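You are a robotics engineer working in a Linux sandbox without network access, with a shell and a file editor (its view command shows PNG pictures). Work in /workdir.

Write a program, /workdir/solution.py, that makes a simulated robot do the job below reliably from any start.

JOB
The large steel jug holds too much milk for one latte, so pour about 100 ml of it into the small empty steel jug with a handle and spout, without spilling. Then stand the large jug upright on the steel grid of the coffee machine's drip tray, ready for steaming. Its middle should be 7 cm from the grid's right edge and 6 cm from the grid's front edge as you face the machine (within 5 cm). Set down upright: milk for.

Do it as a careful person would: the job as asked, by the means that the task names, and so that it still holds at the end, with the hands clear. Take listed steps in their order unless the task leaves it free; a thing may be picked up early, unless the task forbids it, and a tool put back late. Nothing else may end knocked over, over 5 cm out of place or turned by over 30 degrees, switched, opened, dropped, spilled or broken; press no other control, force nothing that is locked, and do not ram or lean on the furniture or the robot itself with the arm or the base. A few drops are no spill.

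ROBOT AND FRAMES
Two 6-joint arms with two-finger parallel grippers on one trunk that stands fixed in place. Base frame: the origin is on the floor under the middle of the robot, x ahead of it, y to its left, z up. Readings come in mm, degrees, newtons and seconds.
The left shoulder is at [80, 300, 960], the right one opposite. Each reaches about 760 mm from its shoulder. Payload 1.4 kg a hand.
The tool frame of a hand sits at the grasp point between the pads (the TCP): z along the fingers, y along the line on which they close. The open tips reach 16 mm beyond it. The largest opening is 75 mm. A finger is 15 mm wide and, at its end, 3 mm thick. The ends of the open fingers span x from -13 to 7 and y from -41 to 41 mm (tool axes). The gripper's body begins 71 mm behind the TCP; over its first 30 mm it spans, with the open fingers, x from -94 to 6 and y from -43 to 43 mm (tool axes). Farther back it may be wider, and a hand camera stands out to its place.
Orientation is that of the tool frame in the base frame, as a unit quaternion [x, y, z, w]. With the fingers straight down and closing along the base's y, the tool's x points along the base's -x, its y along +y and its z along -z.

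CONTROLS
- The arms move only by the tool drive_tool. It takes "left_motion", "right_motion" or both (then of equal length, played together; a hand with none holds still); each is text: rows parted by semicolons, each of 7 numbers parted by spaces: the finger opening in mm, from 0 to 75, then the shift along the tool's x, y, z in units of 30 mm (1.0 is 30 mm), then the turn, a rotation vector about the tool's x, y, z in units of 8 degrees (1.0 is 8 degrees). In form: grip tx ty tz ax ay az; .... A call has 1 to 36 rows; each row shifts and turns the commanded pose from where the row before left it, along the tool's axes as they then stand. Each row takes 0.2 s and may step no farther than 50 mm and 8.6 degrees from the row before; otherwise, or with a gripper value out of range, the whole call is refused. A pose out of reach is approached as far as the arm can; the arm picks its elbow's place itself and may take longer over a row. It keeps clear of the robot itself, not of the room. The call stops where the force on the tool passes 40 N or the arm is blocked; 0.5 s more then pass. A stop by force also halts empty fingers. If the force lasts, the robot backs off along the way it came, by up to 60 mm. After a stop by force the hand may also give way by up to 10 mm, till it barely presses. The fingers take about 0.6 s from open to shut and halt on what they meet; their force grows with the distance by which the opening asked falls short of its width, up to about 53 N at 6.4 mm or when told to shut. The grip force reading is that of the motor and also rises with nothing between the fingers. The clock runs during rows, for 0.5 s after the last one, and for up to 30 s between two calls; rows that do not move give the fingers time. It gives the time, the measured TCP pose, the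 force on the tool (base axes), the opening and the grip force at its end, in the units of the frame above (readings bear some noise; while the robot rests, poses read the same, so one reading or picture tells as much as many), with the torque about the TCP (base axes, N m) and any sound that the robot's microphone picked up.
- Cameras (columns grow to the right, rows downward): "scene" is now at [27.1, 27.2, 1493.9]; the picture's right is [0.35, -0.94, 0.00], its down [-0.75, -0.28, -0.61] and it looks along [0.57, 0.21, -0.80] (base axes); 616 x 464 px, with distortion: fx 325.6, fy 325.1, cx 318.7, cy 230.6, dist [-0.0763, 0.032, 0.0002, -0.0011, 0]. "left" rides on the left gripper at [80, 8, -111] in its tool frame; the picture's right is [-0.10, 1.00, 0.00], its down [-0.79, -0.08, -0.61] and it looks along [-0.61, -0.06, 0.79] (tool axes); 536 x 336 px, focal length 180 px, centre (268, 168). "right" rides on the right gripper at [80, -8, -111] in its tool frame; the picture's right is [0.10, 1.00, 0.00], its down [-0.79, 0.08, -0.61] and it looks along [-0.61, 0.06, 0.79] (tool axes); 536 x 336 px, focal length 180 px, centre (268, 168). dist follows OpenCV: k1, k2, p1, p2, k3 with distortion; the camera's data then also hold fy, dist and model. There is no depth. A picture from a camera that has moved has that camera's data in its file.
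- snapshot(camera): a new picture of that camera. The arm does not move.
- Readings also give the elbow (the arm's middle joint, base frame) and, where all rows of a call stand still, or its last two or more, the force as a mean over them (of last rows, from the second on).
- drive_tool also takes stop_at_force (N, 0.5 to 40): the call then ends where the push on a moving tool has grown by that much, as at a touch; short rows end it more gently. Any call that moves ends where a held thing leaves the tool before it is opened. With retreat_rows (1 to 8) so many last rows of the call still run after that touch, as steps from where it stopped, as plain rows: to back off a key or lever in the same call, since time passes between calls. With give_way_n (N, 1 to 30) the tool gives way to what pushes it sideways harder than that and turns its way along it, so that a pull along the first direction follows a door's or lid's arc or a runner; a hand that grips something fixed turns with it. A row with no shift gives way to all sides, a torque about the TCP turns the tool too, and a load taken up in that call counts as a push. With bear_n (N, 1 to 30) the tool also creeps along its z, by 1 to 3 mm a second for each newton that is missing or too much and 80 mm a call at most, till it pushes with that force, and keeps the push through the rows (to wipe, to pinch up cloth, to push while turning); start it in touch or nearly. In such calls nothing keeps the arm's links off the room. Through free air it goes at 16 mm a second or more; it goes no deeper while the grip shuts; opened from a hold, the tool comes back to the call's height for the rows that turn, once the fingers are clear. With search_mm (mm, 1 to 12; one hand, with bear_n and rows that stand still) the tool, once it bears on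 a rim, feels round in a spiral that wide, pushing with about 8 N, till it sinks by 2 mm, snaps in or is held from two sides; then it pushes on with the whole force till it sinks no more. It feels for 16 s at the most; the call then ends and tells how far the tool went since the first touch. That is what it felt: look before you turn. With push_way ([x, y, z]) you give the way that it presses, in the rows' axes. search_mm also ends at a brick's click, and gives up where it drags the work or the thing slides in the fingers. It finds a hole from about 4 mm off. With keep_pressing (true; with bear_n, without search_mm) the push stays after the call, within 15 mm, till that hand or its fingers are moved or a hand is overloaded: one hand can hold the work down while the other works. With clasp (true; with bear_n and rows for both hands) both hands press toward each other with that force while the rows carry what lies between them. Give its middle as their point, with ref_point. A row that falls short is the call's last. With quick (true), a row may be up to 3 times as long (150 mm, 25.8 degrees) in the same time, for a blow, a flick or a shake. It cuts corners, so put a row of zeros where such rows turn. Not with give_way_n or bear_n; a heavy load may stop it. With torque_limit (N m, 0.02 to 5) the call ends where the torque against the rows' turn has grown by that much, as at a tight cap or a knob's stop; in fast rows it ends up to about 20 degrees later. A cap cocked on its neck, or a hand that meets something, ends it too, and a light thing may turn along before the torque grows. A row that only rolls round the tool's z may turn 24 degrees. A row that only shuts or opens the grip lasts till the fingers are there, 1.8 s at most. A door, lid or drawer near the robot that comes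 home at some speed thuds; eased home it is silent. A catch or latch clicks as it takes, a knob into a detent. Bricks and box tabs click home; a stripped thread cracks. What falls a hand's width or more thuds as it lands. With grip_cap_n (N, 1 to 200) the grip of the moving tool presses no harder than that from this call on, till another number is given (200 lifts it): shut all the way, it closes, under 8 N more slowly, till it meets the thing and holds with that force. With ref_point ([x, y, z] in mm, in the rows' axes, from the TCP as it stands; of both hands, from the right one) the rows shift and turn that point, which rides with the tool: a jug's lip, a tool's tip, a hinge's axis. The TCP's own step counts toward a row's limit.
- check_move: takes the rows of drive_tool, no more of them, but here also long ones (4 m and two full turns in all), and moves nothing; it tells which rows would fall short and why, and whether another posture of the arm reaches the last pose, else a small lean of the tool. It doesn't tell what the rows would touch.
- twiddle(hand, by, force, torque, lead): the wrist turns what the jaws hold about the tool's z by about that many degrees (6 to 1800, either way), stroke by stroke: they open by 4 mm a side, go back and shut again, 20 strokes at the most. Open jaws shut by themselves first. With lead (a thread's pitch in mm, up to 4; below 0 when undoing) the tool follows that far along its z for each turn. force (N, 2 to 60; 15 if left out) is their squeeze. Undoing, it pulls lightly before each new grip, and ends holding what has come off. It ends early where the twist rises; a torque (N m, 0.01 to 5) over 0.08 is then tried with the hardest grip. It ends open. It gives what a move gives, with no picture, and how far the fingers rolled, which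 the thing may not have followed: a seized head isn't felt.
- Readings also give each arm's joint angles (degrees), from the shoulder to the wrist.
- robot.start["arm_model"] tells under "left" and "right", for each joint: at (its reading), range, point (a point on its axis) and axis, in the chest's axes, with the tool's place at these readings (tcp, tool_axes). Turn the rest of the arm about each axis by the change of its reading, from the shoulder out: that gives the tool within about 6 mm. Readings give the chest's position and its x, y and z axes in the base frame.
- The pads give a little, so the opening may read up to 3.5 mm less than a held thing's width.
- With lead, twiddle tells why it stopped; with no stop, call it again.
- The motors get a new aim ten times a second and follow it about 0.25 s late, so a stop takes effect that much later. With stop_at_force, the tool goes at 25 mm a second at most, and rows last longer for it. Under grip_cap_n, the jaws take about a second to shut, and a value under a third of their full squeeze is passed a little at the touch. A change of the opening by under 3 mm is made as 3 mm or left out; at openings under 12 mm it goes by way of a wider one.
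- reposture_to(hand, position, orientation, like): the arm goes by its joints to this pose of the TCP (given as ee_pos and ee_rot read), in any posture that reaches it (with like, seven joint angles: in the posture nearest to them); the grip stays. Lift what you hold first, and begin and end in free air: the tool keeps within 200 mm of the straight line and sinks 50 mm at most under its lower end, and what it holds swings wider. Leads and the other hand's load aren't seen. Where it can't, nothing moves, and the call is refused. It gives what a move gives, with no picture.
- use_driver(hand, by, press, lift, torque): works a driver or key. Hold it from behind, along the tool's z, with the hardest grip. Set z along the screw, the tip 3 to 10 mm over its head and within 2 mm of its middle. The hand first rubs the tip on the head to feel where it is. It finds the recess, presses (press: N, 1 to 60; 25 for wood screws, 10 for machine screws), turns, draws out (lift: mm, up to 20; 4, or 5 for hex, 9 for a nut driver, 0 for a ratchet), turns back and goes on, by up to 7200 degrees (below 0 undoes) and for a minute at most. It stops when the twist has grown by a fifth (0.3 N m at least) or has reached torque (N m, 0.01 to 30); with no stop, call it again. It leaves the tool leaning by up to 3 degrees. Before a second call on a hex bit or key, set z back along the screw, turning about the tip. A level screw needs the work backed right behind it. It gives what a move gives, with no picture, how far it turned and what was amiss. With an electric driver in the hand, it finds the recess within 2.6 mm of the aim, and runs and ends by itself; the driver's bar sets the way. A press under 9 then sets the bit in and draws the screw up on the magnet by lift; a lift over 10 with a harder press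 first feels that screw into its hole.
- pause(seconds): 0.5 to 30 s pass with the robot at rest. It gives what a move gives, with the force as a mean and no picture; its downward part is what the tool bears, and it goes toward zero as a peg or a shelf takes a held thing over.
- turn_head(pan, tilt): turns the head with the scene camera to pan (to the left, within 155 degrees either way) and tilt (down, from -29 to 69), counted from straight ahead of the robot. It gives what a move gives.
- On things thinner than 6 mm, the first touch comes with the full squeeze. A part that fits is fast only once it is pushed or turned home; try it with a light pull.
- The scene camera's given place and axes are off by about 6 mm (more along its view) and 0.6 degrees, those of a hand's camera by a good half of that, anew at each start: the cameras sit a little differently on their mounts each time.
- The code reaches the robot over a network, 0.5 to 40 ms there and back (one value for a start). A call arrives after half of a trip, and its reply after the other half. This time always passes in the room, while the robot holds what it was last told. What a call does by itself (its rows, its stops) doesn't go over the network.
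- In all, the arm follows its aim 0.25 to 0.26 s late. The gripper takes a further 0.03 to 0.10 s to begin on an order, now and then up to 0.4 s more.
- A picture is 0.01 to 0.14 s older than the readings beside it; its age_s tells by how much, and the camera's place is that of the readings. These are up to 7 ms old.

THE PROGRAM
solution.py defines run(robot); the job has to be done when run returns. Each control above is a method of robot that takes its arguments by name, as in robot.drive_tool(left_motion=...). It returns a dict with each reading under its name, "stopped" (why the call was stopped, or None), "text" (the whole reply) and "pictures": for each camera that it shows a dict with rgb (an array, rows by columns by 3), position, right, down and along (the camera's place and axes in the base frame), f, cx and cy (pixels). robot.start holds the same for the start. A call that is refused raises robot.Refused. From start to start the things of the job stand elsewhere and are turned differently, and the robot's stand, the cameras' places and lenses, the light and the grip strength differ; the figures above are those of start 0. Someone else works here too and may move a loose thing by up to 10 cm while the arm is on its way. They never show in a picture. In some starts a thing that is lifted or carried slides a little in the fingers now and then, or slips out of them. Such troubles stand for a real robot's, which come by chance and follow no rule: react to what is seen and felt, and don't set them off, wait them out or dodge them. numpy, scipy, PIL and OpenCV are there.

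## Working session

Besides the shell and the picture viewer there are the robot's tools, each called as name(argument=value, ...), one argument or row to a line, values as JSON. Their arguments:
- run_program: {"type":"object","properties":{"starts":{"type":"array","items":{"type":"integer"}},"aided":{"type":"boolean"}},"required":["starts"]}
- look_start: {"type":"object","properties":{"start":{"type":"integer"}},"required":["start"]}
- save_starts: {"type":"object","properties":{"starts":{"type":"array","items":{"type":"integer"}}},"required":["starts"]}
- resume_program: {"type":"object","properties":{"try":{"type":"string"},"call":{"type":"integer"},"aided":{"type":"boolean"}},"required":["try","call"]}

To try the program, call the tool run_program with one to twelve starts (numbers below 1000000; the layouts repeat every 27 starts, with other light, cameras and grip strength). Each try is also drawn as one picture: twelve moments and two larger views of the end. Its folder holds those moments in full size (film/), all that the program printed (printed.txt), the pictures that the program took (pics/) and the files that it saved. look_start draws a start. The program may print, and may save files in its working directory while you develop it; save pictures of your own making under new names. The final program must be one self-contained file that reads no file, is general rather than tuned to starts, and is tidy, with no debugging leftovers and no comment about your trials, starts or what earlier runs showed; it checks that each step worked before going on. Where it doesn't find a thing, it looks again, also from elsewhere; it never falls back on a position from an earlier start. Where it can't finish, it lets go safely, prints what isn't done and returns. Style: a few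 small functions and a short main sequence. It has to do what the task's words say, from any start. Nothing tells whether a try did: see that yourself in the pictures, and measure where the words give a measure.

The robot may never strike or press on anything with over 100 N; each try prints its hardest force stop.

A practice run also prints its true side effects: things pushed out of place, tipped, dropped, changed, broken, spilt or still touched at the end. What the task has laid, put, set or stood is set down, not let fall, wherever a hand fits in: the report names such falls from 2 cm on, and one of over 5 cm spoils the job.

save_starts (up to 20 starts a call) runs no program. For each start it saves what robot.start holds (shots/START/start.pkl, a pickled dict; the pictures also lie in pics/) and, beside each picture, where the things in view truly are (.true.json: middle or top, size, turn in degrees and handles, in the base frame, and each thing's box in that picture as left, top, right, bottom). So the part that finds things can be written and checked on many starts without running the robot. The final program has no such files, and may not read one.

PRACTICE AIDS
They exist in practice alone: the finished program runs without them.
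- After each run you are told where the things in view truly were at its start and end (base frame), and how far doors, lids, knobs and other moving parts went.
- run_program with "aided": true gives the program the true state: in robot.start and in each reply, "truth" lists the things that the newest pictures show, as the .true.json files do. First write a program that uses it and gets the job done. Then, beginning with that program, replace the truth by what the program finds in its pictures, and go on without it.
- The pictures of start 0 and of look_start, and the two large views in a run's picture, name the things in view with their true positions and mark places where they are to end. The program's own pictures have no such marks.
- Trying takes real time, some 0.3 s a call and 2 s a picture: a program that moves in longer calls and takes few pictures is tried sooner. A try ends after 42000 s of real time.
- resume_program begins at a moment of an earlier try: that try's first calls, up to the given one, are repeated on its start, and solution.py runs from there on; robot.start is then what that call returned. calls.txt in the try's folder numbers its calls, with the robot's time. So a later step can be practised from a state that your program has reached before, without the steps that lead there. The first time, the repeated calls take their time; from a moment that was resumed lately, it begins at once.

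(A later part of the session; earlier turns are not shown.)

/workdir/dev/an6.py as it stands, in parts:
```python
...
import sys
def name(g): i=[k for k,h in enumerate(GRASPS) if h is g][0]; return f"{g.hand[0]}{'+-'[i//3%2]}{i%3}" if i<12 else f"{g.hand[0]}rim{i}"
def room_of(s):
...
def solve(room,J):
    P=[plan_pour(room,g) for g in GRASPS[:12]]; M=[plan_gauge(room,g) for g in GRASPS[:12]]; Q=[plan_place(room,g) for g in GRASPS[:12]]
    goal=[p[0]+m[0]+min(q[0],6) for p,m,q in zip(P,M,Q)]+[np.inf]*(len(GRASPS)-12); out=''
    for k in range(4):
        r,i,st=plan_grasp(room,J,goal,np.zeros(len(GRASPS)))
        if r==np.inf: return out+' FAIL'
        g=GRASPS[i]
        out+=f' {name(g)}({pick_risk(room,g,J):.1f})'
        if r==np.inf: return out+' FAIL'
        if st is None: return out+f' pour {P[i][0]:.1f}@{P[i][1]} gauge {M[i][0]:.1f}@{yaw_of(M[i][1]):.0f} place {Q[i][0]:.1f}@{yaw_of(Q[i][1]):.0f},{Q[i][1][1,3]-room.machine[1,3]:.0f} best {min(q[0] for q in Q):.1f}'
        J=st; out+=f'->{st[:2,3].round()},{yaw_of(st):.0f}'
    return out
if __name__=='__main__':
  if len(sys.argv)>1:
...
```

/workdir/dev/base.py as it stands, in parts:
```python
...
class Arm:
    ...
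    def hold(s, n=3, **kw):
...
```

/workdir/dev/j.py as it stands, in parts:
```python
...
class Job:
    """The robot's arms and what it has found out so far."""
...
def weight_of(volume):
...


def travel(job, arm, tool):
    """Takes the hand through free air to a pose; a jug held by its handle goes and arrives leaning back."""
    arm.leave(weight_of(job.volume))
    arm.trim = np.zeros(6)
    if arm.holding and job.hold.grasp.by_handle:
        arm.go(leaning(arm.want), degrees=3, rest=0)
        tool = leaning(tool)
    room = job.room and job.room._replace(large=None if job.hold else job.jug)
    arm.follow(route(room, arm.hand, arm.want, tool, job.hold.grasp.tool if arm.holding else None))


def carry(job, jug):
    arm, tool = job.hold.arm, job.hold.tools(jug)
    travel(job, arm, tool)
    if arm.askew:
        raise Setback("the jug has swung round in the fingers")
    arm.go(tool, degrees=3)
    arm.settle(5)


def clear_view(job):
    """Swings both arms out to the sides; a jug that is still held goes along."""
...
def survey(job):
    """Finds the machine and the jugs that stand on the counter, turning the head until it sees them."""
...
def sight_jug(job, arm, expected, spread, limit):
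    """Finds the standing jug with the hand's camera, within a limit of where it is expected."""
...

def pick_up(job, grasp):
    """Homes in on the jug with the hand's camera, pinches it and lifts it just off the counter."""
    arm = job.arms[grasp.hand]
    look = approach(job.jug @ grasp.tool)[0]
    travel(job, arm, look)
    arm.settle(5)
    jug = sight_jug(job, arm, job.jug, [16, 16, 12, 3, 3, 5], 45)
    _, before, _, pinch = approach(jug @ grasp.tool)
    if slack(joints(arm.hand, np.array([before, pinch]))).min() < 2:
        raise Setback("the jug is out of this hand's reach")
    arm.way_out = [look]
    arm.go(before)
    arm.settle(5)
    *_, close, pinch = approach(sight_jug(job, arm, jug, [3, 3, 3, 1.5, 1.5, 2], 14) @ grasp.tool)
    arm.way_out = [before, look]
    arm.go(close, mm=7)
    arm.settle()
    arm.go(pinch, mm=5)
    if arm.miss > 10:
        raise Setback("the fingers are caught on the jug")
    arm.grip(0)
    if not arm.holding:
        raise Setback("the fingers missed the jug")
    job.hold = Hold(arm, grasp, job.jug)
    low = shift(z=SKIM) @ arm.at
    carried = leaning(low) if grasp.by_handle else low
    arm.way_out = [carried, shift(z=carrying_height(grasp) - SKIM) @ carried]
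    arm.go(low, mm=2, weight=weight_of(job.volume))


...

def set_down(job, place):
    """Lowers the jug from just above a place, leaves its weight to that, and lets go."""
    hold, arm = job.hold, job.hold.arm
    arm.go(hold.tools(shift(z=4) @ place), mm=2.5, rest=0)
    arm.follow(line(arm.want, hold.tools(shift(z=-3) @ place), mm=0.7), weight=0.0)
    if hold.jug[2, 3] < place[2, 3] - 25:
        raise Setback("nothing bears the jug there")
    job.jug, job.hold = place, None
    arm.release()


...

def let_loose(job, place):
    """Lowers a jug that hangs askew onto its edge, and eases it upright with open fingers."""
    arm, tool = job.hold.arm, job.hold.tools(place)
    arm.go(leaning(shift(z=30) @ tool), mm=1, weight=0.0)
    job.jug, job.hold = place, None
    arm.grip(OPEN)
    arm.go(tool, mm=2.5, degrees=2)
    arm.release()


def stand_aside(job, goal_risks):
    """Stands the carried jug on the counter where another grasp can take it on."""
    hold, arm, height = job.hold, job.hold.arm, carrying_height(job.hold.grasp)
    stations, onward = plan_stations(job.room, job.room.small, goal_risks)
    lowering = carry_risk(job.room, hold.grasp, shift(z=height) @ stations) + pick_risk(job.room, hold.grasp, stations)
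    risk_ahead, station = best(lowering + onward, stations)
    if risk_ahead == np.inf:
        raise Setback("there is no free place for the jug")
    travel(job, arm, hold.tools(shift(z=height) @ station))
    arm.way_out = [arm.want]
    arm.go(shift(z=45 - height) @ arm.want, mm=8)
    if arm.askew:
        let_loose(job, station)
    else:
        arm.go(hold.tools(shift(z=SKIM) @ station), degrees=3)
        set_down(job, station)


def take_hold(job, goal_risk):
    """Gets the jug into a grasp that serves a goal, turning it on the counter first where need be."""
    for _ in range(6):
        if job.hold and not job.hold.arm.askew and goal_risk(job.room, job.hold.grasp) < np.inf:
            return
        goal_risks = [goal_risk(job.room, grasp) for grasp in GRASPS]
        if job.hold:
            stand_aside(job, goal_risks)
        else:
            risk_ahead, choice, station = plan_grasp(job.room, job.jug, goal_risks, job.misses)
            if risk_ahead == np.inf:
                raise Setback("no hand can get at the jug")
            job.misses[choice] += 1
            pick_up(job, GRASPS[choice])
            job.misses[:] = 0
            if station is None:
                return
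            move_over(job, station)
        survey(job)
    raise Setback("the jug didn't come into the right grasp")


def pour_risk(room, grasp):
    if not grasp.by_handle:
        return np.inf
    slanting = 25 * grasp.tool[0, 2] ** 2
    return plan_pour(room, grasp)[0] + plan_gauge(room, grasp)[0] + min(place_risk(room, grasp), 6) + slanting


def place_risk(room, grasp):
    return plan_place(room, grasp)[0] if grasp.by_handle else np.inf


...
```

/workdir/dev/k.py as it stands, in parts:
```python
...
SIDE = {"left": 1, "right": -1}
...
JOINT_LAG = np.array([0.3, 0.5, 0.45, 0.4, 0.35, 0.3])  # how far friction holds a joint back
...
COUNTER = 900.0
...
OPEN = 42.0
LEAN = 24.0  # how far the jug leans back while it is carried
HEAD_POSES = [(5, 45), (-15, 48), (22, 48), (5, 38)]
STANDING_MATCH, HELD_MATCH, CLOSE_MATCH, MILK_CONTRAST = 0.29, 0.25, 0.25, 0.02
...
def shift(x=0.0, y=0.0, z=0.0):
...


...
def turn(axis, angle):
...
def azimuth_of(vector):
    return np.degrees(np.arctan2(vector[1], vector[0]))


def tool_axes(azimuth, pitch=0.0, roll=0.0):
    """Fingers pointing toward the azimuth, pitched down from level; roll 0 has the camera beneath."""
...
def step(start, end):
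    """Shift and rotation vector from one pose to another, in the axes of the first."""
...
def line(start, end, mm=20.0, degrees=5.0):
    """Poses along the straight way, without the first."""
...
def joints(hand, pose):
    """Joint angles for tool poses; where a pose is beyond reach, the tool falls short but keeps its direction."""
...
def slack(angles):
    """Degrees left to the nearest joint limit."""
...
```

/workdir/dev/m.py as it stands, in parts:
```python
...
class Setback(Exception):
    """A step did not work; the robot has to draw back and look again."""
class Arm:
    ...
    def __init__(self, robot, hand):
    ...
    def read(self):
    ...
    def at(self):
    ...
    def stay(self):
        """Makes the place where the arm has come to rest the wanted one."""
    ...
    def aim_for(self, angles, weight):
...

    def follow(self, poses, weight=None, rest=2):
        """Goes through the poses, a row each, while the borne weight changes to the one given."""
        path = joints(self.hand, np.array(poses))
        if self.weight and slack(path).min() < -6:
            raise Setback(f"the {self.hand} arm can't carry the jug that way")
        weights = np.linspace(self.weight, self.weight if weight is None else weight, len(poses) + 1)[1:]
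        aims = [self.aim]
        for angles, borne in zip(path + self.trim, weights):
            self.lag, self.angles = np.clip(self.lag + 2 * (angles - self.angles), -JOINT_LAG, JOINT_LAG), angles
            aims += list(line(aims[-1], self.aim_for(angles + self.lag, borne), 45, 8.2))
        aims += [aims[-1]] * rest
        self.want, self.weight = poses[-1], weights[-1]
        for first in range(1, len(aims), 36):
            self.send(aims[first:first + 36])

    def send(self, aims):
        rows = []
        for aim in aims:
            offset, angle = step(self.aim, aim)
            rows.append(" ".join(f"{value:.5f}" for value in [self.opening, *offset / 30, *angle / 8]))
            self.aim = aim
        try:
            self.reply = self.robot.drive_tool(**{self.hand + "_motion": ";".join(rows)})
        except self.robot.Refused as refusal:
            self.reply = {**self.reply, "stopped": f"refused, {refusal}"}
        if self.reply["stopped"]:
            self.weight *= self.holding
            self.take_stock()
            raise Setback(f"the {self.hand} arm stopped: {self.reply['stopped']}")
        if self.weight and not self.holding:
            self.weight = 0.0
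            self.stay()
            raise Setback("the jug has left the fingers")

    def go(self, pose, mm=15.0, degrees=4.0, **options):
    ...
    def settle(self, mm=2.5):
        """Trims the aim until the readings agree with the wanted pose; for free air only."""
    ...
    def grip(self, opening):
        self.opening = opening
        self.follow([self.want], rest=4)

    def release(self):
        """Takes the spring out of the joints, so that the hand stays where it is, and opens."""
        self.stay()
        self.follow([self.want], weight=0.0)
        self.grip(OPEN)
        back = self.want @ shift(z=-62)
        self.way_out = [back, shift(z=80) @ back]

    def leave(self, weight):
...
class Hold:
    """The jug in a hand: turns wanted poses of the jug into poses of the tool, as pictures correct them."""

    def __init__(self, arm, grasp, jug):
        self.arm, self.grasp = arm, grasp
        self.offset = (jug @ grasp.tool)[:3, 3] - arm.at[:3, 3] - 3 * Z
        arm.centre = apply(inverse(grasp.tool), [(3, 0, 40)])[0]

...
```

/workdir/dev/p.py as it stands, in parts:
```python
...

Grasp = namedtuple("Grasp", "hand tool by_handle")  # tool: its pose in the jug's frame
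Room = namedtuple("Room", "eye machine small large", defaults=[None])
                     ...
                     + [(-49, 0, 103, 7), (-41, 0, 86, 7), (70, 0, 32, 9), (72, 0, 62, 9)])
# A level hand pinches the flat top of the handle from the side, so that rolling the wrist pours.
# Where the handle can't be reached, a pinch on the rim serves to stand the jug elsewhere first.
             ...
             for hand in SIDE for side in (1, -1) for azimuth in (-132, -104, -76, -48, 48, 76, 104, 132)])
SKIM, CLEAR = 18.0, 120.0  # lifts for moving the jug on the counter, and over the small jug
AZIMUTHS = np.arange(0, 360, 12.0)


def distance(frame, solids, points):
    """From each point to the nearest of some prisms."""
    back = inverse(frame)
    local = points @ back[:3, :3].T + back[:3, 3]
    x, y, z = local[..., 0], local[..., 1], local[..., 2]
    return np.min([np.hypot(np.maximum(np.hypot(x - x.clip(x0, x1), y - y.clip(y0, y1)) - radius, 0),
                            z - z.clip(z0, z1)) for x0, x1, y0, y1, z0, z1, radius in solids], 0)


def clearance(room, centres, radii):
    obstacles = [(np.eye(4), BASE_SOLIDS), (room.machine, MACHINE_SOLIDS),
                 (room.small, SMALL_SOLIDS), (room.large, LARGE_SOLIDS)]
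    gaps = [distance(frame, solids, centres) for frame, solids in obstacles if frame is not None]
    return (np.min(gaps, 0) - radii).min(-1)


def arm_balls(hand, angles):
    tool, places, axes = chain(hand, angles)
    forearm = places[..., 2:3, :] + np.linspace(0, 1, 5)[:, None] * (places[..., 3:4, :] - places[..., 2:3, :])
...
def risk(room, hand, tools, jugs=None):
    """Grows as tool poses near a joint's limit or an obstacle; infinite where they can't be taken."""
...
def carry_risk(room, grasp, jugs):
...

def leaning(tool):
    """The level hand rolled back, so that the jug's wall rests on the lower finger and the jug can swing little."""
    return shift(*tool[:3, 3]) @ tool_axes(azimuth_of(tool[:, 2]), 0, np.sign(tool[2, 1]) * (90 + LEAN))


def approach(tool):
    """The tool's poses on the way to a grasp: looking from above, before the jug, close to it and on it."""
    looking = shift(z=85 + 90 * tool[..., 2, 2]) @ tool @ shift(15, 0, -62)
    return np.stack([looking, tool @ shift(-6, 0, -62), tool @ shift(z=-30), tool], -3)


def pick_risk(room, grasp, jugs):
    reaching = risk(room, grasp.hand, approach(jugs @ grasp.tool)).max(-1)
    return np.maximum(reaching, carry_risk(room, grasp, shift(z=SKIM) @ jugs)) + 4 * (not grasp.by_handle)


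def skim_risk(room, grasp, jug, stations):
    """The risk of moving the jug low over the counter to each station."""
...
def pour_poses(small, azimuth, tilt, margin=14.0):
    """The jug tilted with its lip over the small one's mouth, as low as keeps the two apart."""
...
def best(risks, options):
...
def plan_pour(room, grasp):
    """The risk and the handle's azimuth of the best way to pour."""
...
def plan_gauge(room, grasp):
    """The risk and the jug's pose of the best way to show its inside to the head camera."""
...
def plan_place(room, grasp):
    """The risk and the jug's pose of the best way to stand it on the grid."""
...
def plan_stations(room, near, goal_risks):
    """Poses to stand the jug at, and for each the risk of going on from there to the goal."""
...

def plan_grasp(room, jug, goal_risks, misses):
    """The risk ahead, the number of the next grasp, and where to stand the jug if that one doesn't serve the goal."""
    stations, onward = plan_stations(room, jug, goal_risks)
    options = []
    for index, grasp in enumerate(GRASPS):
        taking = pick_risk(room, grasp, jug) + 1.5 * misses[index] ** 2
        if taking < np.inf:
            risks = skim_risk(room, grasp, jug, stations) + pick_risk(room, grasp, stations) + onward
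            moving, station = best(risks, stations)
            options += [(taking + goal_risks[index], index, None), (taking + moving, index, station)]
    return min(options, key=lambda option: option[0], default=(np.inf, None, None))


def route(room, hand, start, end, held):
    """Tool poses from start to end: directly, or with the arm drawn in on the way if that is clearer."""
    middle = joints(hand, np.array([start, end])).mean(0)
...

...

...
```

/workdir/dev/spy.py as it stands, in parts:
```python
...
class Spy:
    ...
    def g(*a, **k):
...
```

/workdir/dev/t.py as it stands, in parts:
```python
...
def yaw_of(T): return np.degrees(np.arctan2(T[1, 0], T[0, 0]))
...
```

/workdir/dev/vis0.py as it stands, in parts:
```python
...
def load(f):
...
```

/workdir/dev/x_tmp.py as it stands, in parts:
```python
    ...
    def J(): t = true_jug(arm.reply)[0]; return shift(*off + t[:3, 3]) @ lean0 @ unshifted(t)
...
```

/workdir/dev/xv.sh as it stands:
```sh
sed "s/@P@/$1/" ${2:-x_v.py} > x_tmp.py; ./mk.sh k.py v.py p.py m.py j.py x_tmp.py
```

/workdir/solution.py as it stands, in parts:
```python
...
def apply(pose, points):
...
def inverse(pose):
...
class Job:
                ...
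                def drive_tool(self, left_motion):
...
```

```bash
cd /workdir/runs; cat 064_start106/printed.txt | tail -14; tail -22 064_start106/calls.txt | cut -c1-150; cat ../dev/seq.py; cat ../dev/lg.py
```

```text
Looking again: the jug isn't seen in the hand
Looking again: something holds the left arm back
Looking again: something holds the left arm back
Looking again: something holds the left arm back
Looking again: something holds the left arm back
Looking again: something holds the left arm back
Looking again: something holds the left arm back
Looking again: something holds the left arm back
Not done: only about 0 of 100 ml are poured.
Not done: the large jug isn't seen standing on the grid.
119 266.7 s drive_tool
120 271.8 s drive_tool
121 273.1 s drive_tool
122 275.8 s drive_tool
123 276.8 s drive_tool
124 277.7 s drive_tool
125 278.6 s drive_tool
126 282.4 s drive_tool
127 286.8 s drive_tool
128 287.9 s drive_tool
129 293.0 s drive_tool
130 294.9 s drive_tool
131 297.8 s drive_tool
132 300.6 s drive_tool
133 302.3 s drive_tool
134 305.4 s drive_tool
135 308.5 s drive_tool
136 310.3 s drive_tool
137 312.2 s drive_tool
138 314.5 s drive_tool
139 322.2 s drive_tool
140 323.0 s drive_tool
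from t import *
import sys
L=pickle.load(open('../runs/'+sys.argv[1]+'/log.pkl','rb')); n=0; a,b=int(sys.argv[2]),int(sys.argv[3])
for e in L:
    if 'r' not in e:
        if a<=n<=b and e['call'][0]=='>' and e['call']!='>fit': print(e['call'])
        continue
    n+=1
    if not a<=n<=b: continue
    r=e['r']
    if e['call']=='drive_tool':
        h=[k for k in e['kw'] if 'motion' in k][0][:-7]; rows=e['kw'][h+'_motion'].split(';'); T=rd(r,h)
        t=[t for t in r.get('truth',[]) if t['name']=='milk jug']
        print(n,r['clock'],h[0],len(rows),rows[-1].split()[0][:4],r[h+'_ee_pos'],'z',T[:3,2].round(2),'y',T[:3,1].round(2),'F',r[h+'_contact_force'],r[h+'_opening'],r['stopped'] or '',[(k,r[k]) for k in r if 'reach' in k or 'sound' in k] or '',(t[0]['centre'],t[0]['yaw'],t[0]['tilt']) if t else '')
    else:
        t=[t for t in r.get('truth',[]) if t['name']=='milk jug']
        print(n,e['call'],e['kw'],(t[0]['centre'],t[0]['yaw'],t[0]['tilt']) if t else '')
from t import *
import sys
def events(run):
    L=pickle.load(open(run+'/log.pkl','rb')); fs=sorted(f for f in glob.glob(run+'/pics/*.png') if not os.path.basename(f).startswith('000')); k=-1; last=None; inside=0; tr=None
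    for e in L:
        c=e['call']
        if c=='snapshot': k+=1; tr=e['r'].get('truth')
        elif 'r' in e and 'left_ee_pos' in e['r']: last=e['r']
        if c=='>find_jugs': inside=1
        if c=='<find_jugs': inside=0
        if inside: continue
        yield e,(fs[k] if k>=0 else None),last,tr
def tj(tr,name='milk jug'):
    t=[t for t in tr or [] if t['name']==name]
    return f"true {t[0]['centre']} {t[0]['yaw']} {t[0]['tilt']}" if t else ''
def cen(J): return f"{apply(J,[[10.5,0,55]])[0].round()} {yaw_of(J):.0f} {np.degrees(np.arccos(min(1,J[2,2]/np.linalg.norm(J[:3,2])))):.1f}"
if __name__=='__main__':
  for run in sys.argv[1:]:
    print('==',run); G={}
    for e,f,m,tr in events('../runs/'+run):
        c=e['call']; n=f and os.path.basename(f)[:5]
        if c=='<fit' and e['shape']!='machine_outline': print(n,e['shape'][:4],f"m {e['match']:.2f} d",(mid(e['pose'])-mid(e['guess'])).round(),rv(inverse(e['guess'])@e['pose']).round(),cen(e['pose']),tj(tr) if e['shape'][0]=='b' else '')
        if c=='<find_jugs': print(n,'survey',[f'{cen(J)} m {s:.2f}' for J,s in e['out']],tj(tr))
        if c=='<calibrate': print('   bias',e['hand'],e['bias'],cen(e['jug']),tj(tr))
        if c=='<milk_volume': print(n,'MILK %.0f %.3f'%e['out'])
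        if c=='<plan_grasp': print('plan %.1f'%e['risk'],e['grasp'],e['station'] is not None and cen(e['station']))
        if c=='<tip': print('tip',np.round(e['args'],1),'reached %.1f'%e['reached'])
        if c in('>set_down','>stand_on_grid','>stand_aside'): print(c)
        if c=='drive_tool':
            r=e['r']; h=[k for k in e['kw'] if 'motion' in k][0][:-7]
            if r['stopped'] or any('reach' in k or 'sound' in k for k in r): print('STOP',r['clock'],r['stopped'],[(k,r[k]) for k in r if 'reach' in k or 'sound' in k],r[h+'_ee_pos'],r[h+'_joint angles'])
            rows=e['kw'][h+'_motion'].split(';')
            g=float(rows[0].split()[0])
            if g!=G.get(h,42): G[h]=g; print('shut' if g==0 else 'open',r['clock'],r[h+'_opening'],tj(r.get('truth')))
```

View /workdir/runs/064_start106/film.png

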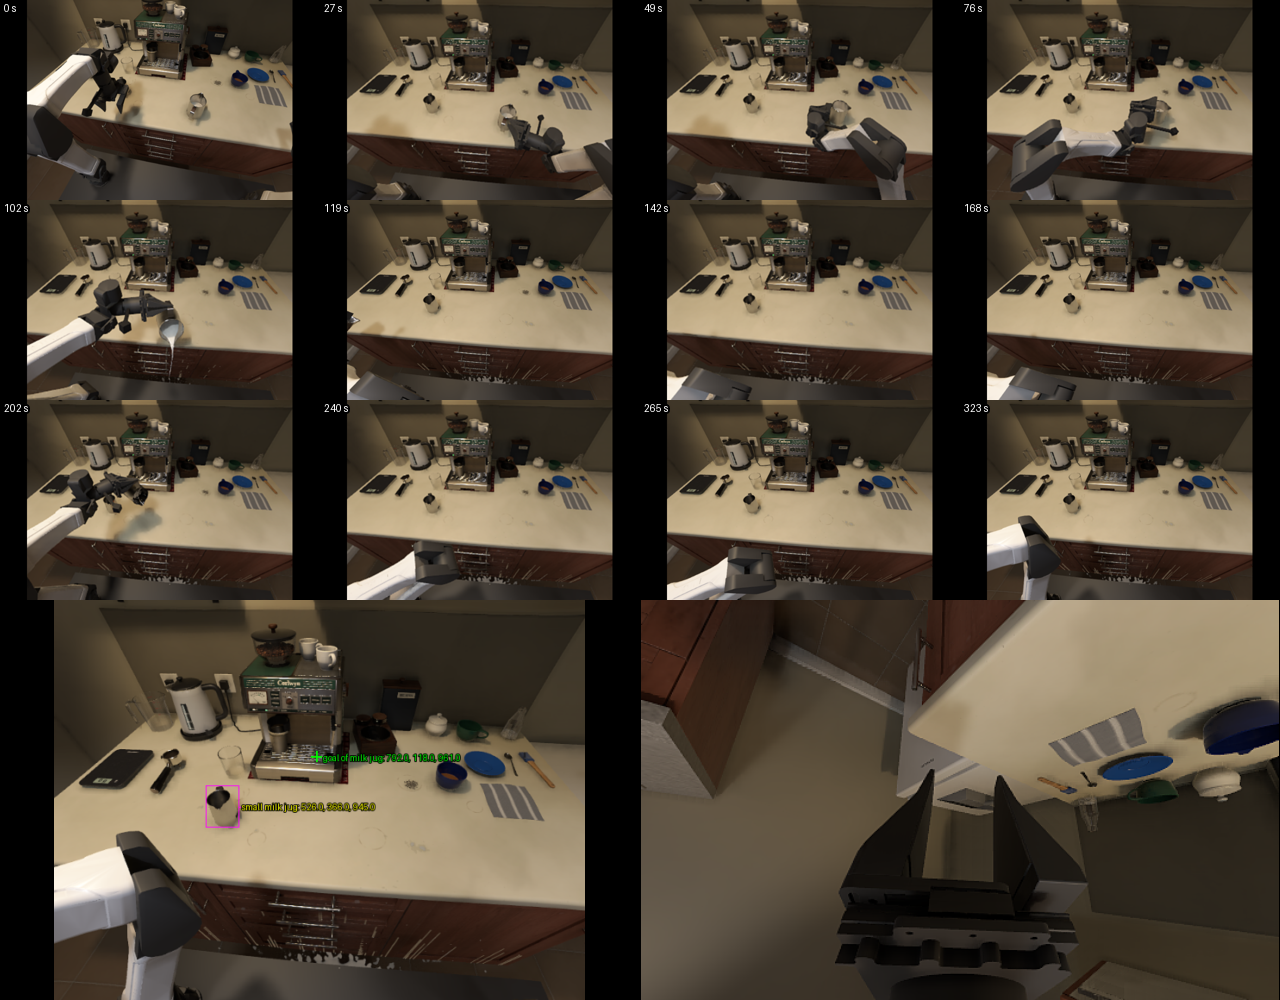

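```bash
cd /workdir/dev; python - <<'E'
def sub(f, pairs):
    s=open(f).read()
    for a,b in pairs:
        assert s.count(a)==1,(f,a,s.count(a))
        s=s.replace(a,b)
    open(f,'w').write(s)
sub('k.py',[("LEAN = 24.0  # how far the jug leans back while it is carried\n","RAISE = 10.0  # how far the fingers point up while they carry the jug\nSWING = 24.0  # how far a jug that hangs askew has swung\n"),
 ("    return np.degrees(np.arctan2(vector[1], vector[0]))","    return np.degrees(np.arctan2(vector[..., 1], vector[..., 0]))")])
s=open('p.py').read()
a=s.index("# A level hand pinches the flat top"); b=s.index("SKIM, CLEAR =")
s=s[:a]+s[b:]
s=s.replace('''AZIMUTHS = np.arange(0, 360, 12.0)
''','''AZIMUTHS = np.arange(0, 360, 12.0)


def grasps_of(hand, side):
    """A level hand takes the flat top of the handle from the side, so that rolling the wrist pours.

    To carry and pour, the lower finger is wedged between wall and handle, where it bears the jug by its shape.
    A plain pinch on the handle or on the rim serves to stand the jug elsewhere first.
    """
    def on_handle(slant, from_axis=51.0, depth=0.0):
        axes = tool_axes(side * (slant - 90), 0, -side * 90.0)
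        return shift(from_axis / np.cos(np.radians(slant)), 0, 94) @ axes @ shift(z=depth)

    on_rim = turn(Z, [-132, -104, -76, -48, 48, 76, 104, 132]) @ shift(39, 0, 99) @ tool_axes(side * 90.0, 38)
    return ([Grasp(hand, on_handle(9), on_handle(15, 47.3, 5.5), True, 0.5)]
            + [Grasp(hand, on_handle(slant), on_handle(slant), False, 0) for slant in (2, 13, 24)]
            + [Grasp(hand, tool, tool, False, 4) for tool in on_rim])


GRASPS = [grasp for hand in SIDE for side in (1, -1) for grasp in grasps_of(hand, side)]
''')
open('p.py','w').write(s)
a=s.index("def leaning(tool):"); b=s.index("def approach(tool):")
sub('p.py',[('''Grasp = namedtuple("Grasp", "hand tool by_handle")  # tool: its pose in the jug's frame''',
 '''Grasp = namedtuple("Grasp", "hand aim tool wedged cost")  # the tool in the jug's frame: as aimed, and as it holds'''),
 (s[a:b],'''def raised(hand, tools):
    """Tool poses with the fingers raised as far as the wrist allows, so that the handle stays deep on them."""
    tools, pitches = tools[:, None], np.arange(0, -RAISE - 0.1, -0.25)
    poses = tool_axes(azimuth_of(tools[..., 2]), pitches, 90 * np.sign(tools[..., 2, 1]))
    poses[..., 3] = tools[..., 3]
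    angles = joints(hand, poses)
    allowed = (slack(angles) > 4) & (np.abs(angles - angles[:, :1]).max(-1) < 35)
    return poses[np.arange(len(poses)), allowed[:, 1:].cumprod(1).sum(1)]


'''),
 ("    reaching = risk(room, grasp.hand, approach(jugs @ grasp.tool)).max(-1)","    reaching = risk(room, grasp.hand, approach(jugs @ grasp.aim)).max(-1)"),
 ("+ 4 * (not grasp.by_handle)","+ grasp.cost")])
s=open('m.py').read()
a=s.index("    def follow(self"); b=s.index("        try:\n            self.reply = self.robot.drive_tool")
sub('m.py',[(s[a:b],'''    def follow(self, poses, weight=None, opening=None, rest=2):
        """Goes through the poses, a row each, while the borne weight and the opening change to those given."""
        path = joints(self.hand, np.array(poses))
        if self.weight and slack(path).min() < -6:
            raise Setback(f"the {self.hand} arm can't carry the jug that way")
        weights, openings = (np.linspace(now, now if then is None else then, len(poses) + 1)[1:]
                             for now, then in [(self.weight, weight), (self.opening, opening)])
        rows = [(self.opening, self.aim)]
        for angles, borne, width in zip(path + self.trim, weights, openings):
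            self.lag, self.angles = np.clip(self.lag + 2 * (angles - self.angles), -JOINT_LAG, JOINT_LAG), angles
            rows += [(width, aim) for aim in line(rows[-1][1], self.aim_for(angles + self.lag, borne), 45, 8.2)]
        rows += [rows[-1]] * rest
        self.want, self.weight, self.opening = poses[-1], weights[-1], openings[-1]
        for first in range(1, len(rows), 36):
            self.send(rows[first:first + 36])

    def send(self, aims):
        rows = []
        for opening, aim in aims:
            offset, angle = step(self.aim, aim)
            rows.append(" ".join(f"{value:.5f}" for value in [opening, *offset / 30, *angle / 8]))
            self.aim = aim
'''),
('''        self.opening = opening
        self.follow([self.want], rest=4)
''','''        self.follow([self.want], opening=opening, rest=4)

    def wedge(self):
        """Nudges the fingers against the jug's wall, and pushes them in along it until they have closed."""
        self.go(self.want @ shift(12), mm=3, rest=0)
        self.go(self.want @ shift(-3, 0, 19), mm=4, rest=0)
        self.go(shift(z=2) @ self.want @ shift(1.8, 0, 9.6), mm=1.3, opening=0, rest=3)
'''),
('''so that the hand stays where it is, and opens."""
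        self.stay()
        self.follow([self.want], weight=0.0)
        self.grip(OPEN)
        back = self.want @ shift(z=-62)
''','''so that the hand stays where it is, and opens as it draws back."""
        self.stay()
        self.follow([self.want], weight=0.0)
        self.follow([self.want], opening=max(self.opening, 10), rest=0)
        self.go(self.want @ shift(-4, 0, -14), mm=2, opening=OPEN)
        back = self.want @ shift(z=-52)
''')])
s=open('j.py').read()
a=s.index("def travel("); b=s.index("def carry(")
c=s.index("def pick_up("); d=s.index("def set_down(")
e=s.index("def let_loose("); f=s.index("def stand_aside(")
sub('j.py',[(s[a:b],'''def travel(job, arm, tool):
    """Takes the hand through free air to a pose; fingers that are wedged in the handle go and arrive raised."""
    arm.leave(weight_of(job.volume))
    arm.trim = np.zeros(6)
    room = job.room and job.room._replace(large=None if job.hold else job.jug)
    path = route(room, arm.hand, arm.want, tool, job.hold.grasp.tool if arm.holding else None)
    if arm.holding and job.hold.grasp.wedged:
        arm.go(raised(arm.hand, arm.want[None])[0], degrees=2, rest=0)
        path = raised(arm.hand, path)
    arm.follow(path)


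'''),
(s[c:d],'''def home_in(job, arm, grasp):
    """Brings the open fingers just before the jug, by two pictures of the hand's camera; gives the pose to pinch at."""
    look = approach(job.jug @ grasp.aim)[0]
    travel(job, arm, look)
    arm.settle(5)
    jug = sight_jug(job, arm, job.jug, [16, 16, 12, 3, 3, 5], 45)
    _, before, _, pinch = approach(jug @ grasp.aim)
    if slack(joints(arm.hand, np.array([before, pinch]))).min() < 2:
        raise Setback("the jug is out of this hand's reach")
    arm.way_out = [look]
    arm.go(before)
    arm.settle(5)
    *_, close, pinch = approach(sight_jug(job, arm, jug, [3, 3, 3, 1.5, 1.5, 2], 14) @ grasp.aim)
    arm.way_out = [before, look]
    arm.go(close, mm=7)
    arm.settle()
    return pinch


def pick_up(job, grasp):
    """Takes the jug in a grasp and lifts it just off the counter."""
    arm = job.arms[grasp.hand]
    pinch = home_in(job, arm, grasp)
    arm.go(pinch @ shift(-3, 0, -6) if grasp.wedged else pinch, mm=5)
    if arm.miss > 10:
        raise Setback("the fingers are caught on the jug")
    if grasp.wedged:
        arm.wedge()
    else:
        arm.grip(0)
    if not arm.holding or arm.askew:
        raise Setback("the fingers didn't close well on the jug")
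    offset = job.jug @ grasp.aim - pinch
    job.hold = Hold(arm, grasp, offset[:2, 3])
    lifts = shift(z=np.array([SKIM, 42, carrying_height(grasp)])) @ arm.at
    arm.way_out = list(raised(arm.hand, lifts[1:]) if grasp.wedged else lifts[1:])
    arm.go(lifts[0], mm=2, weight=weight_of(job.volume))


def carrying_height(grasp):
    return CLEAR if grasp.wedged else 50


'''),
(s[e:f],'''def let_loose(job, place):
    """Rolls the hand back until a jug that hangs askew is about upright, stands it down and lets go."""
    arm, tool = job.hold.arm, job.hold.tools(place)
    rolled = tool @ turn(Z, np.sign(tool[2, 1]) * SWING)
    arm.go(shift(z=35) @ rolled, degrees=3, rest=0)
    arm.go(rolled, mm=2, weight=0.0)
    job.jug, job.hold = place, None
    arm.grip(OPEN)
    arm.go(tool)
    arm.release()


'''),
('''    if not grasp.by_handle:
        return np.inf
    slanting = 25 * grasp.tool[0, 2] ** 2
    return plan_pour(room, grasp)[0] + plan_gauge(room, grasp)[0] + min(place_risk(room, grasp), 6) + slanting
''','''    if not grasp.wedged:
        return np.inf
    return plan_pour(room, grasp)[0] + plan_gauge(room, grasp)[0] + min(place_risk(room, grasp), 10)
'''),
("if grasp.by_handle else np.inf","if grasp.wedged else np.inf")])
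sub('m.py',[('''    def __init__(self, arm, grasp, jug):
        self.arm, self.grasp = arm, grasp
        self.offset = (jug @ grasp.tool)[:3, 3] - arm.at[:3, 3] - 3 * Z
''','''    def __init__(self, arm, grasp, offset):
        """The jug still stands on the counter; offset leads from where the arm has it to where the head sees it."""
        self.arm, self.grasp = arm, grasp
        self.offset = np.r_[offset, COUNTER + grasp.tool[2, 3] - arm.at[2, 3] - 3]
''')])
E
grep -n "by_handle\|leaning\|LEAN" k.py v.py p.py m.py j.py spy.py
python - <<'E'
s=open('/workdir/dev/an6.py').read()
s=s.replace('''return f"{g.hand[0]}{'+-'[i//3%2]}{i%3}" if i<12 else f"{g.hand[0]}rim{i}"''','''return f"{g.hand[0]}{'+-'[i//12%2]}{'W012'[i%12]}" if i%12<4 else f"{g.hand[0]}rim{i}"''')
s=s.replace("P=[plan_pour(room,g) for g in GRASPS[:12]]; M=[plan_gauge(room,g) for g in GRASPS[:12]]; Q=[plan_place(room,g) for g in GRASPS[:12]]","P,M,Q=([f(room,g) if g.wedged else (np.inf,0) for g in GRASPS] for f in (plan_pour,plan_gauge,plan_place))")
s=s.replace("min(q[0],6) for p,m,q in zip(P,M,Q)]+[np.inf]*(len(GRASPS)-12)","min(q[0],10) for p,m,q in zip(P,M,Q)]")
s=s.replace("        if st is None: return out+","""        if st is None:
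            T=np.array([shift(z=42)@J@g.aim,shift(z=120)@J@g.aim,M[i][1]@g.tool,pour_poses(room.small,P[i][1],0.,32)@g.tool])
            out+=' up '+str(np.degrees(np.arcsin(raised(g.hand,T)[:,2,2])).round().astype(int))
        if st is None: return out+""")
open('/workdir/dev/an6.py','w').write(s)
E
python an6.py
```

```text
0  l-0(0.9)->[480. 103.],-72 r-1(0.7)->[420.  43.],12 l+W(1.1) up [10 10 10 10] pour 1.2@84.0 gauge 0.3@0 place 2.7@108,76 best 2.7 5.0
1  rrim35(4.2)->[ 420. -120.],-156 l-2(0.5)->[ 420. -120.],-156 l-2(0.5)->[ 420. -120.],-156 l-2(0.5)->[ 420. -120.],-156 5.7
2  rrim43(4.3)->[480.   9.],156 r+2(0.7)->[ 480. -171.],48 l+W(0.8) up [10 10 10 10] pour 1.4@60.0 gauge 0.3@0 place 2.7@108,76 best 2.7 4.5
3  r+2(0.4)->[ 480. -167.],48 l+W(0.8) up [10 10 10 10] pour 1.3@60.0 gauge 0.3@0 place 2.7@108,76 best 2.7 2.8
4  l-1(0.6)->[480. 116.],-72 r-1(0.7)->[ 420. -124.],-12 l+W(1.0) up [10 10 10 10] pour 1.5@60.0 gauge 0.3@0 place 2.7@108,76 best 2.7 4.7
5  r+2(0.4)->[ 480. -142.],60 l+W(0.9) up [10 10 10 10] pour 1.5@60.0 gauge 0.3@0 place 2.7@108,76 best 2.7 2.4
6  r+2(0.5)->[ 480. -192.],48 l+W(0.8) up [10 10 10 10] pour 1.3@72.0 gauge 0.3@0 place 2.7@108,76 best 2.7 2.6
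7  l-2(0.7)->[480.  79.],-60 r-2(0.6)->[420. -41.],0 l+W(1.1) up [10 10 10 10] pour 1.2@96.0 gauge 0.3@0 place 2.7@108,76 best 2.7 5.0
8  l-2(0.5)->[480.  76.],-60 r-2(0.6)->[ 420. -164.],-12 l+W(0.9) up [10 10 10 10] pour 1.2@72.0 gauge 0.3@0 place 4.7@108,88 best 4.7 4.6
9  r-2(0.3)->[480. -33.],0 l+W(1.0) up [10 10 10 10] pour 1.1@84.0 gauge 0.3@0 place 2.7@108,76 best 2.7 3.5
10  r+1(0.4)->[ 480. -187.],60 l+W(1.1) up [10 10 10 10] pour 1.2@72.0 gauge 0.3@0 place 2.7@108,76 best 2.7 3.2
11  r-2(1.5)->[ 420. -212.],-12 l+W(0.8) up [10  0 10 10] pour 1.4@36.0 gauge 0.3@0 place 4.7@108,88 best 4.7 3.1
12  r-2(0.6)->[420.  22.],12 l+W(0.9) up [10 10 10 10] pour 1.1@96.0 gauge 0.3@0 place 2.7@108,76 best 2.7 3.6
13  r+2(0.7)->[ 480. -300.],36 l+2(0.3)->[420. -60.],-12 r-W(1.0) up [10 10 10 10] pour 1.1@300.0 gauge 0.3@0 place 6.5@-120,88 best 1.6 4.5
14  lrim20(4.2)->[420. 120.],24 l+W(1.0) up [ 9 10 10 10] pour 1.1@72.0 gauge 0.3@0 place 2.7@108,76 best 2.7 3.2
15  r-2(0.3)->[420.  32.],12 l+W(1.0) up [10 10 10 10] pour 1.4@48.0 gauge 0.3@0 place 2.7@108,76 best 2.7 3.6
16  rrim29(4.2)->[ 480. -112.],48 l+W(0.9) up [10 10 10 10] pour 1.2@48.0 gauge 0.3@0 place 2.7@108,76 best 2.7 3.0
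17  r-2(0.7)->[420. -84.],0 l+W(0.8) up [10 10 10 10] pour 1.3@84.0 gauge 0.3@0 place 2.7@108,76 best 2.7 3.0
18  r+2(0.8)->[ 480. -203.],48 l+W(0.8) up [10 10 10 10] pour 1.4@84.0 gauge 0.3@0 place 2.7@108,76 best 2.7 3.3
19  l+W(1.1) up [10 10 10 10] pour 1.4@72.0 gauge 0.3@0 place 4.7@108,88 best 4.7 1.5
20  r-2(0.6)->[ 420. -180.],-12 l+W(0.8) up [10 10 10 10] pour 1.1@84.0 gauge 0.3@0 place 4.7@108,88 best 4.7 2.9
21  r-0(1.0)->[420.  24.],0 l+W(1.5) up [10 10 10 10] pour 1.2@84.0 gauge 0.3@0 place 4.7@108,88 best 4.7 3.3
22  l+W(0.9) up [10 10 10 10] pour 1.2@96.0 gauge 0.3@0 place 2.7@108,76 best 2.7 1.7
23  r-2(1.4)->[480. -58.],0 l+W(1.1) up [10 10 10 10] pour 1.5@72.0 gauge 0.3@0 place 2.7@108,76 best 2.7 3.5
24  l-0(1.6)->[480. 115.],-72 r-1(0.7)->[420.  55.],12 l+W(0.9) up [10 10 10 10] pour 1.2@72.0 gauge 0.3@0 place 2.1@120,76 best 2.1 5.1
25  r+0(1.8)->[ 480. -314.],60 l+W(1.0) up [10 10 10 10] pour 1.2@96.0 gauge 0.3@0 place 2.7@108,76 best 2.7 3.0
26  l-1(0.6)->[480.  86.],-72 r-2(1.0)->[420.  26.],12 l+W(1.2) up [10 10 10 10] pour 1.2@84.0 gauge 0.3@0 place 2.7@108,76 best 2.7 5.0
```

```bash
cd /workdir/dev; python - <<'E'
s=open('p.py').read()
s=s.replace("allowed = (slack(angles) > 4) & (","allowed = (slack(angles) > 1) & (")
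open('p.py','w').write(s)
E
cat > /tmp/d.py <<'E'
import sys; sys.path.insert(0,'/workdir/dev')
from an6 import *
import j
room,J0=room_of(1); print(J0[:2,3],yaw_of(J0),room.small[:2,3],yaw_of(room.small))
goal=[j.pour_risk(room,g) for g in GRASPS]
for J in (J0,shift(420,-120,900)@turn(Z,-156)):
  st,on=plan_stations(room,J,goal)
  for i,g in enumerate(GRASPS):
    t=pick_risk(room,g,J)
    if t<np.inf:
        a=pick_risk(room,g,st)+on; b=a+skim_risk(room,g,J,st)
        print(name(g),'%.1f goal %.1f free %.1f'%(t,goal[i],a.min()),st[a.argmin()][:2,3],round(yaw_of(st[a.argmin()])),'skim %.1f'%b.min(),st[b.argmin()][:2,3],round(yaw_of(st[b.argmin()])))
print([(name(g),round(r,1)) for g,r in zip(GRASPS,goal) if r<np.inf])
E
python /tmp/d.py
```

```text
[ 403.5 -188.2] 144.0 [543.4 -60.8] 18.0
lrim8 4.3 goal inf free 19.9 [480.  60.] -144 skim 20.3 [420.   0.] -156
lrim17 4.3 goal inf free 20.1 [420. -60.] -168 skim 20.4 [420. -60.] -168
rrim34 4.2 goal inf free 19.0 [ 420. -300.] -168 skim 19.4 [ 420. -120.] -156
rrim35 4.2 goal inf free 19.1 [ 420. -120.] -156 skim 19.3 [ 420. -120.] -156
rrim42 4.2 goal inf free 19.0 [ 420. -300.] -168 skim 19.5 [ 420. -300.] 180
rrim43 4.2 goal inf free 19.1 [ 420. -120.] -156 skim 19.4 [ 420. -120.] -156
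l-W 1.3 goal inf free 12.9 [480. 120.] -72 skim 16.2 [ 420. -120.] -156
l-0 1.0 goal inf free 12.8 [480. 120.] -72 skim 16.0 [ 420. -300.] 180
l-1 0.7 goal inf free 12.4 [480. 120.] -72 skim 15.6 [ 420. -300.] -168
l-2 0.5 goal inf free 12.1 [480. 120.] -60 skim 15.4 [ 420. -120.] -156
lrim16 4.6 goal inf free 19.1 [420. -60.] -156 skim 19.4 [420. -60.] -156
rrim32 4.2 goal inf free 16.1 [480.  60.] -84 skim 16.5 [480.  60.] -84
rrim33 4.2 goal inf free 16.5 [420.   0.] -84 skim 16.8 [420.   0.] -84
rrim34 4.2 goal inf free 18.7 [ 420. -120.] -156 skim 18.9 [ 420. -120.] -156
rrim35 4.2 goal inf free 18.8 [ 420. -120.] -156 skim 19.0 [ 420. -120.] -156
rrim40 4.3 goal inf free 15.8 [480. 120.] -60 skim 16.4 [480. 120.] -72
rrim41 4.2 goal inf free 16.0 [480.  60.] -84 skim 16.7 [420.  60.] -72
rrim42 4.2 goal inf free 18.7 [ 420. -120.] -156 skim 18.9 [ 420. -120.] -156
rrim43 4.2 goal inf free 18.8 [ 420. -120.] -156 skim 18.9 [ 420. -120.] -156
[('l+W', np.float64(11.5)), ('r-W', np.float64(8.0))]
```

```bash
cd /workdir/dev; cat > sub.py <<'E'
def sub(f, pairs):
    s=open(f).read()
    for a,b in pairs:
        assert s.count(a)==1,(f,a,s.count(a))
        s=s.replace(a,b)
    open(f,'w').write(s)
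def between(f,a,b):
    s=open(f).read(); i=s.index(a); return s[i:s.index(b,i)]
E
python - <<'E'
from sub import *
sub('p.py',[(between('p.py','def plan_grasp(','def route('),'''def lowering_risk(room, grasp, stations):
    """The risk of standing a carried jug down at each station."""
    return carry_risk(room, grasp, shift(z=carrying_height(grasp)) @ stations) + pick_risk(room, grasp, stations)


def plan_grasp(room, stood, goal_risks, misses):
    """The risk ahead, the number of the next grasp, and the station to move the jug to, if any.

    The jug's poses so far, the present one last, are given so that it isn't moved round in a circle.
    """
    jug, ends = stood[-1], [150 * X, -150 * X]
    stations, onward = plan_stations(room, jug, goal_risks)
    for pose in stood:
        onward = onward + 3 * (np.linalg.norm(apply(stations, ends) - apply(pose, ends), axis=-1).max(-1) < 70)
    options = []
    for index, grasp in enumerate(GRASPS):
        taking = pick_risk(room, grasp, jug) + 1.5 * misses[index] ** 2
        if taking < np.inf:
            risks = skim_risk(room, grasp, jug, stations) + pick_risk(room, grasp, stations) + onward
            moving, station = best(risks, stations)
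            carrying = (lowering_risk(room, grasp, stations) + onward).min() + 1 if grasp.wedged else np.inf
            options += [(taking + min(goal_risks[index], carrying), index, None), (taking + moving, index, station)]
    return min(options, key=lambda option: option[0], default=(np.inf, None, None))


'''),
('def raised(hand','''def carrying_height(grasp):
    return CLEAR if grasp.wedged else 50


def raised(hand''')])
sub('j.py',[('''def carrying_height(grasp):
    return CLEAR if grasp.wedged else 50


''',''),
('''    lowering = carry_risk(job.room, hold.grasp, shift(z=height) @ stations) + pick_risk(job.room, hold.grasp, stations)
    risk_ahead, station = best(lowering + onward, stations)
''','''    risk_ahead, station = best(lowering_risk(job.room, hold.grasp, stations) + onward, stations)
'''),
('''    for _ in range(6):
        if job.hold and''','''    stood = []
    for _ in range(8):
        if job.hold and'''),
('''            risk_ahead, choice, station = plan_grasp(job.room, job.jug,''','''            stood.append(job.jug)
            risk_ahead, choice, station = plan_grasp(job.room, stood,'''),
('''            if station is None:
                return
''','''            if station is None:
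                continue
''')])
sub('an6.py',[("    for k in range(4):\n        r,i,st=plan_grasp(room,J,goal,","    stood=[]\n    for k in range(6):\n        stood.append(J); r,i,st=plan_grasp(room,stood,goal,"),
("        if st is None:\n","""        if st is None and goal[i]==np.inf:
            S,on=plan_stations(room,room.small,goal); st=best(lowering_risk(room,g,S)+on,S)[1]; out+='^'
        if st is None:
""")])
E
python - <<'E'
from an6 import *
for s in (1,11,13): print(s,solve(*room_of(s)))
E
cat > x_s.py <<'E'


import pickle
CASES = @P@
def true_jug(r):
    t = [t for t in r.get('truth', []) if t['name'] == 'milk jug'][0]
    return shift(*t['centre'][:2], COUNTER) @ turn(Z, t['yaw']) @ shift(-10.5), t
def run(robot):
    job = Job(robot); survey(job); arm = job.arms['left']; out = []; W = GRASPS[0]
    home = job.jug @ turn(Z, -18)
    def state():
        J, t = true_jug(arm.reply)
        return [arm.reply['left_opening'], *apply(inverse(arm.at), [t['centre']])[0].round(1), (azimuth_of(arm.at[:, 2]) - azimuth_of(J[:, 0]) + 270) % 360 - 180, t['tilt'], *t['centre'], t['yaw']]
    def again(job, arm, grasp):
        arm.go(arm.way_out[0], mm=10); arm.way_out = []; left.append(state())
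        jug = sight_jug(job, arm, arm.at @ shift(4, 0, 66) @ inverse(W.tool), [5, 5, 3, 1.5, 1.5, 5], 30)
        *_, close, pinch = approach(jug @ grasp.aim)
        arm.go(close, mm=7); arm.settle(); return pinch
    left = []
    try:
      for up, lean, g in CASES:
        pick_up(job, W); globals()['home_in'] = again
        rec = [state()]; low = arm.want; arm.way_out = []
        test = shift(z=22) @ low
        test = (raised('left', test[None])[0] if up else test) @ turn(Z, -lean)
        arm.go(test, degrees=4, rest=0); rec.append(state())
        for o in (g, 0):
            arm.reply = robot.drive_tool(left_motion=f'{o} 0 0 0 0 0 0'); rec.append(state())
        j = true_jug(arm.reply)[0]
        back = shift(*home[:3, 3]) @ turn(Z, azimuth_of(home[:, 0]) - rec[0][9]) @ shift(*-(shift(*rec[0][6:8], COUNTER) @ turn(Z, rec[0][9]) @ shift(-10.5))[:3, 3]) @ low
        place = shift(*job.hold.offset) @ back @ inverse(W.tool); place = shift(*place[:2, 3], COUNTER) @ turn(Z, azimuth_of(place[:, 0]))
        _r = arm.release
        def rel(): rec.append(state()); _r()
        arm.release = rel
        if arm.askew: let_loose(job, place)
        else: arm.go(job.hold.tools(shift(z=SKIM) @ place), degrees=4, rest=0); set_down(job, place)
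        del arm.release
        out.append(((up, lean, g), np.array(rec)))
    except Exception as e: print(repr(e))
    pickle.dump((out, left), open('series.pkl', 'wb')); print(len(out))
    job.hold = None; clear_view(job); robot.turn_head(pan=-100, tilt=69)
E
cat > ser.py <<'E'
import sys,pickle,numpy as np
for d in sys.argv[1:]:
    out,left=pickle.load(open(d+'/series.pkl','rb')); print(d)
    for k,(c,r) in enumerate(out):
        ang=lambda k: np.degrees(np.arctan2(r[k,2]-r[k,0]/2,r[k,1]-7))
        print(c,'slant %2.0f o%.1f sw%3.0f'%(r[0,4],r[1,0],ang(2)-ang(1)),'tilt',r[:4,5],'BIG' if r[3,0]>8 or abs(r[3,1]-r[1,1])>15 else 'yaw%+3.0f'%(r[4,4]-r[0,4]),'dragged',(np.array(left[k])-r[4])[[6,7,9]] if k<len(left) else '')
E
./xv.sh "[(1,0,15),(0,0,15),(1,0,15),(1,0,22),(0,0,15),(1,0,15),(0,0,15),(1,0,15),(1,0,35),(0,-20,15)]" x_s.py && python -m pyflakes ../solution.py; python -m py_compile ../solution.py; grep -c "def again" ../solution.py
```

```text
1  rrim35(4.2)->[ 420. -120.],-156 l-W(1.3)^->[480. 119.],-72 r-W(1.1) up [10 10 10 10] pour 1.2@300.0 gauge 0.3@0 place 6.5@-120,88 best 1.6
11  r-2(1.5)->[ 420. -212.],-12 l+W(0.8) up [10 10 10 10] pour 1.4@36.0 gauge 0.3@0 place 4.7@108,88 best 4.7
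13  r+2(0.7)->[ 480. -300.],36 l+2(0.3)->[420. -60.],-12 r-W(1.0) up [10 10 10 10] pour 1.1@300.0 gauge 0.3@0 place 6.5@-120,88 best 1.6
1
python3.13: No module named pyflakes
```

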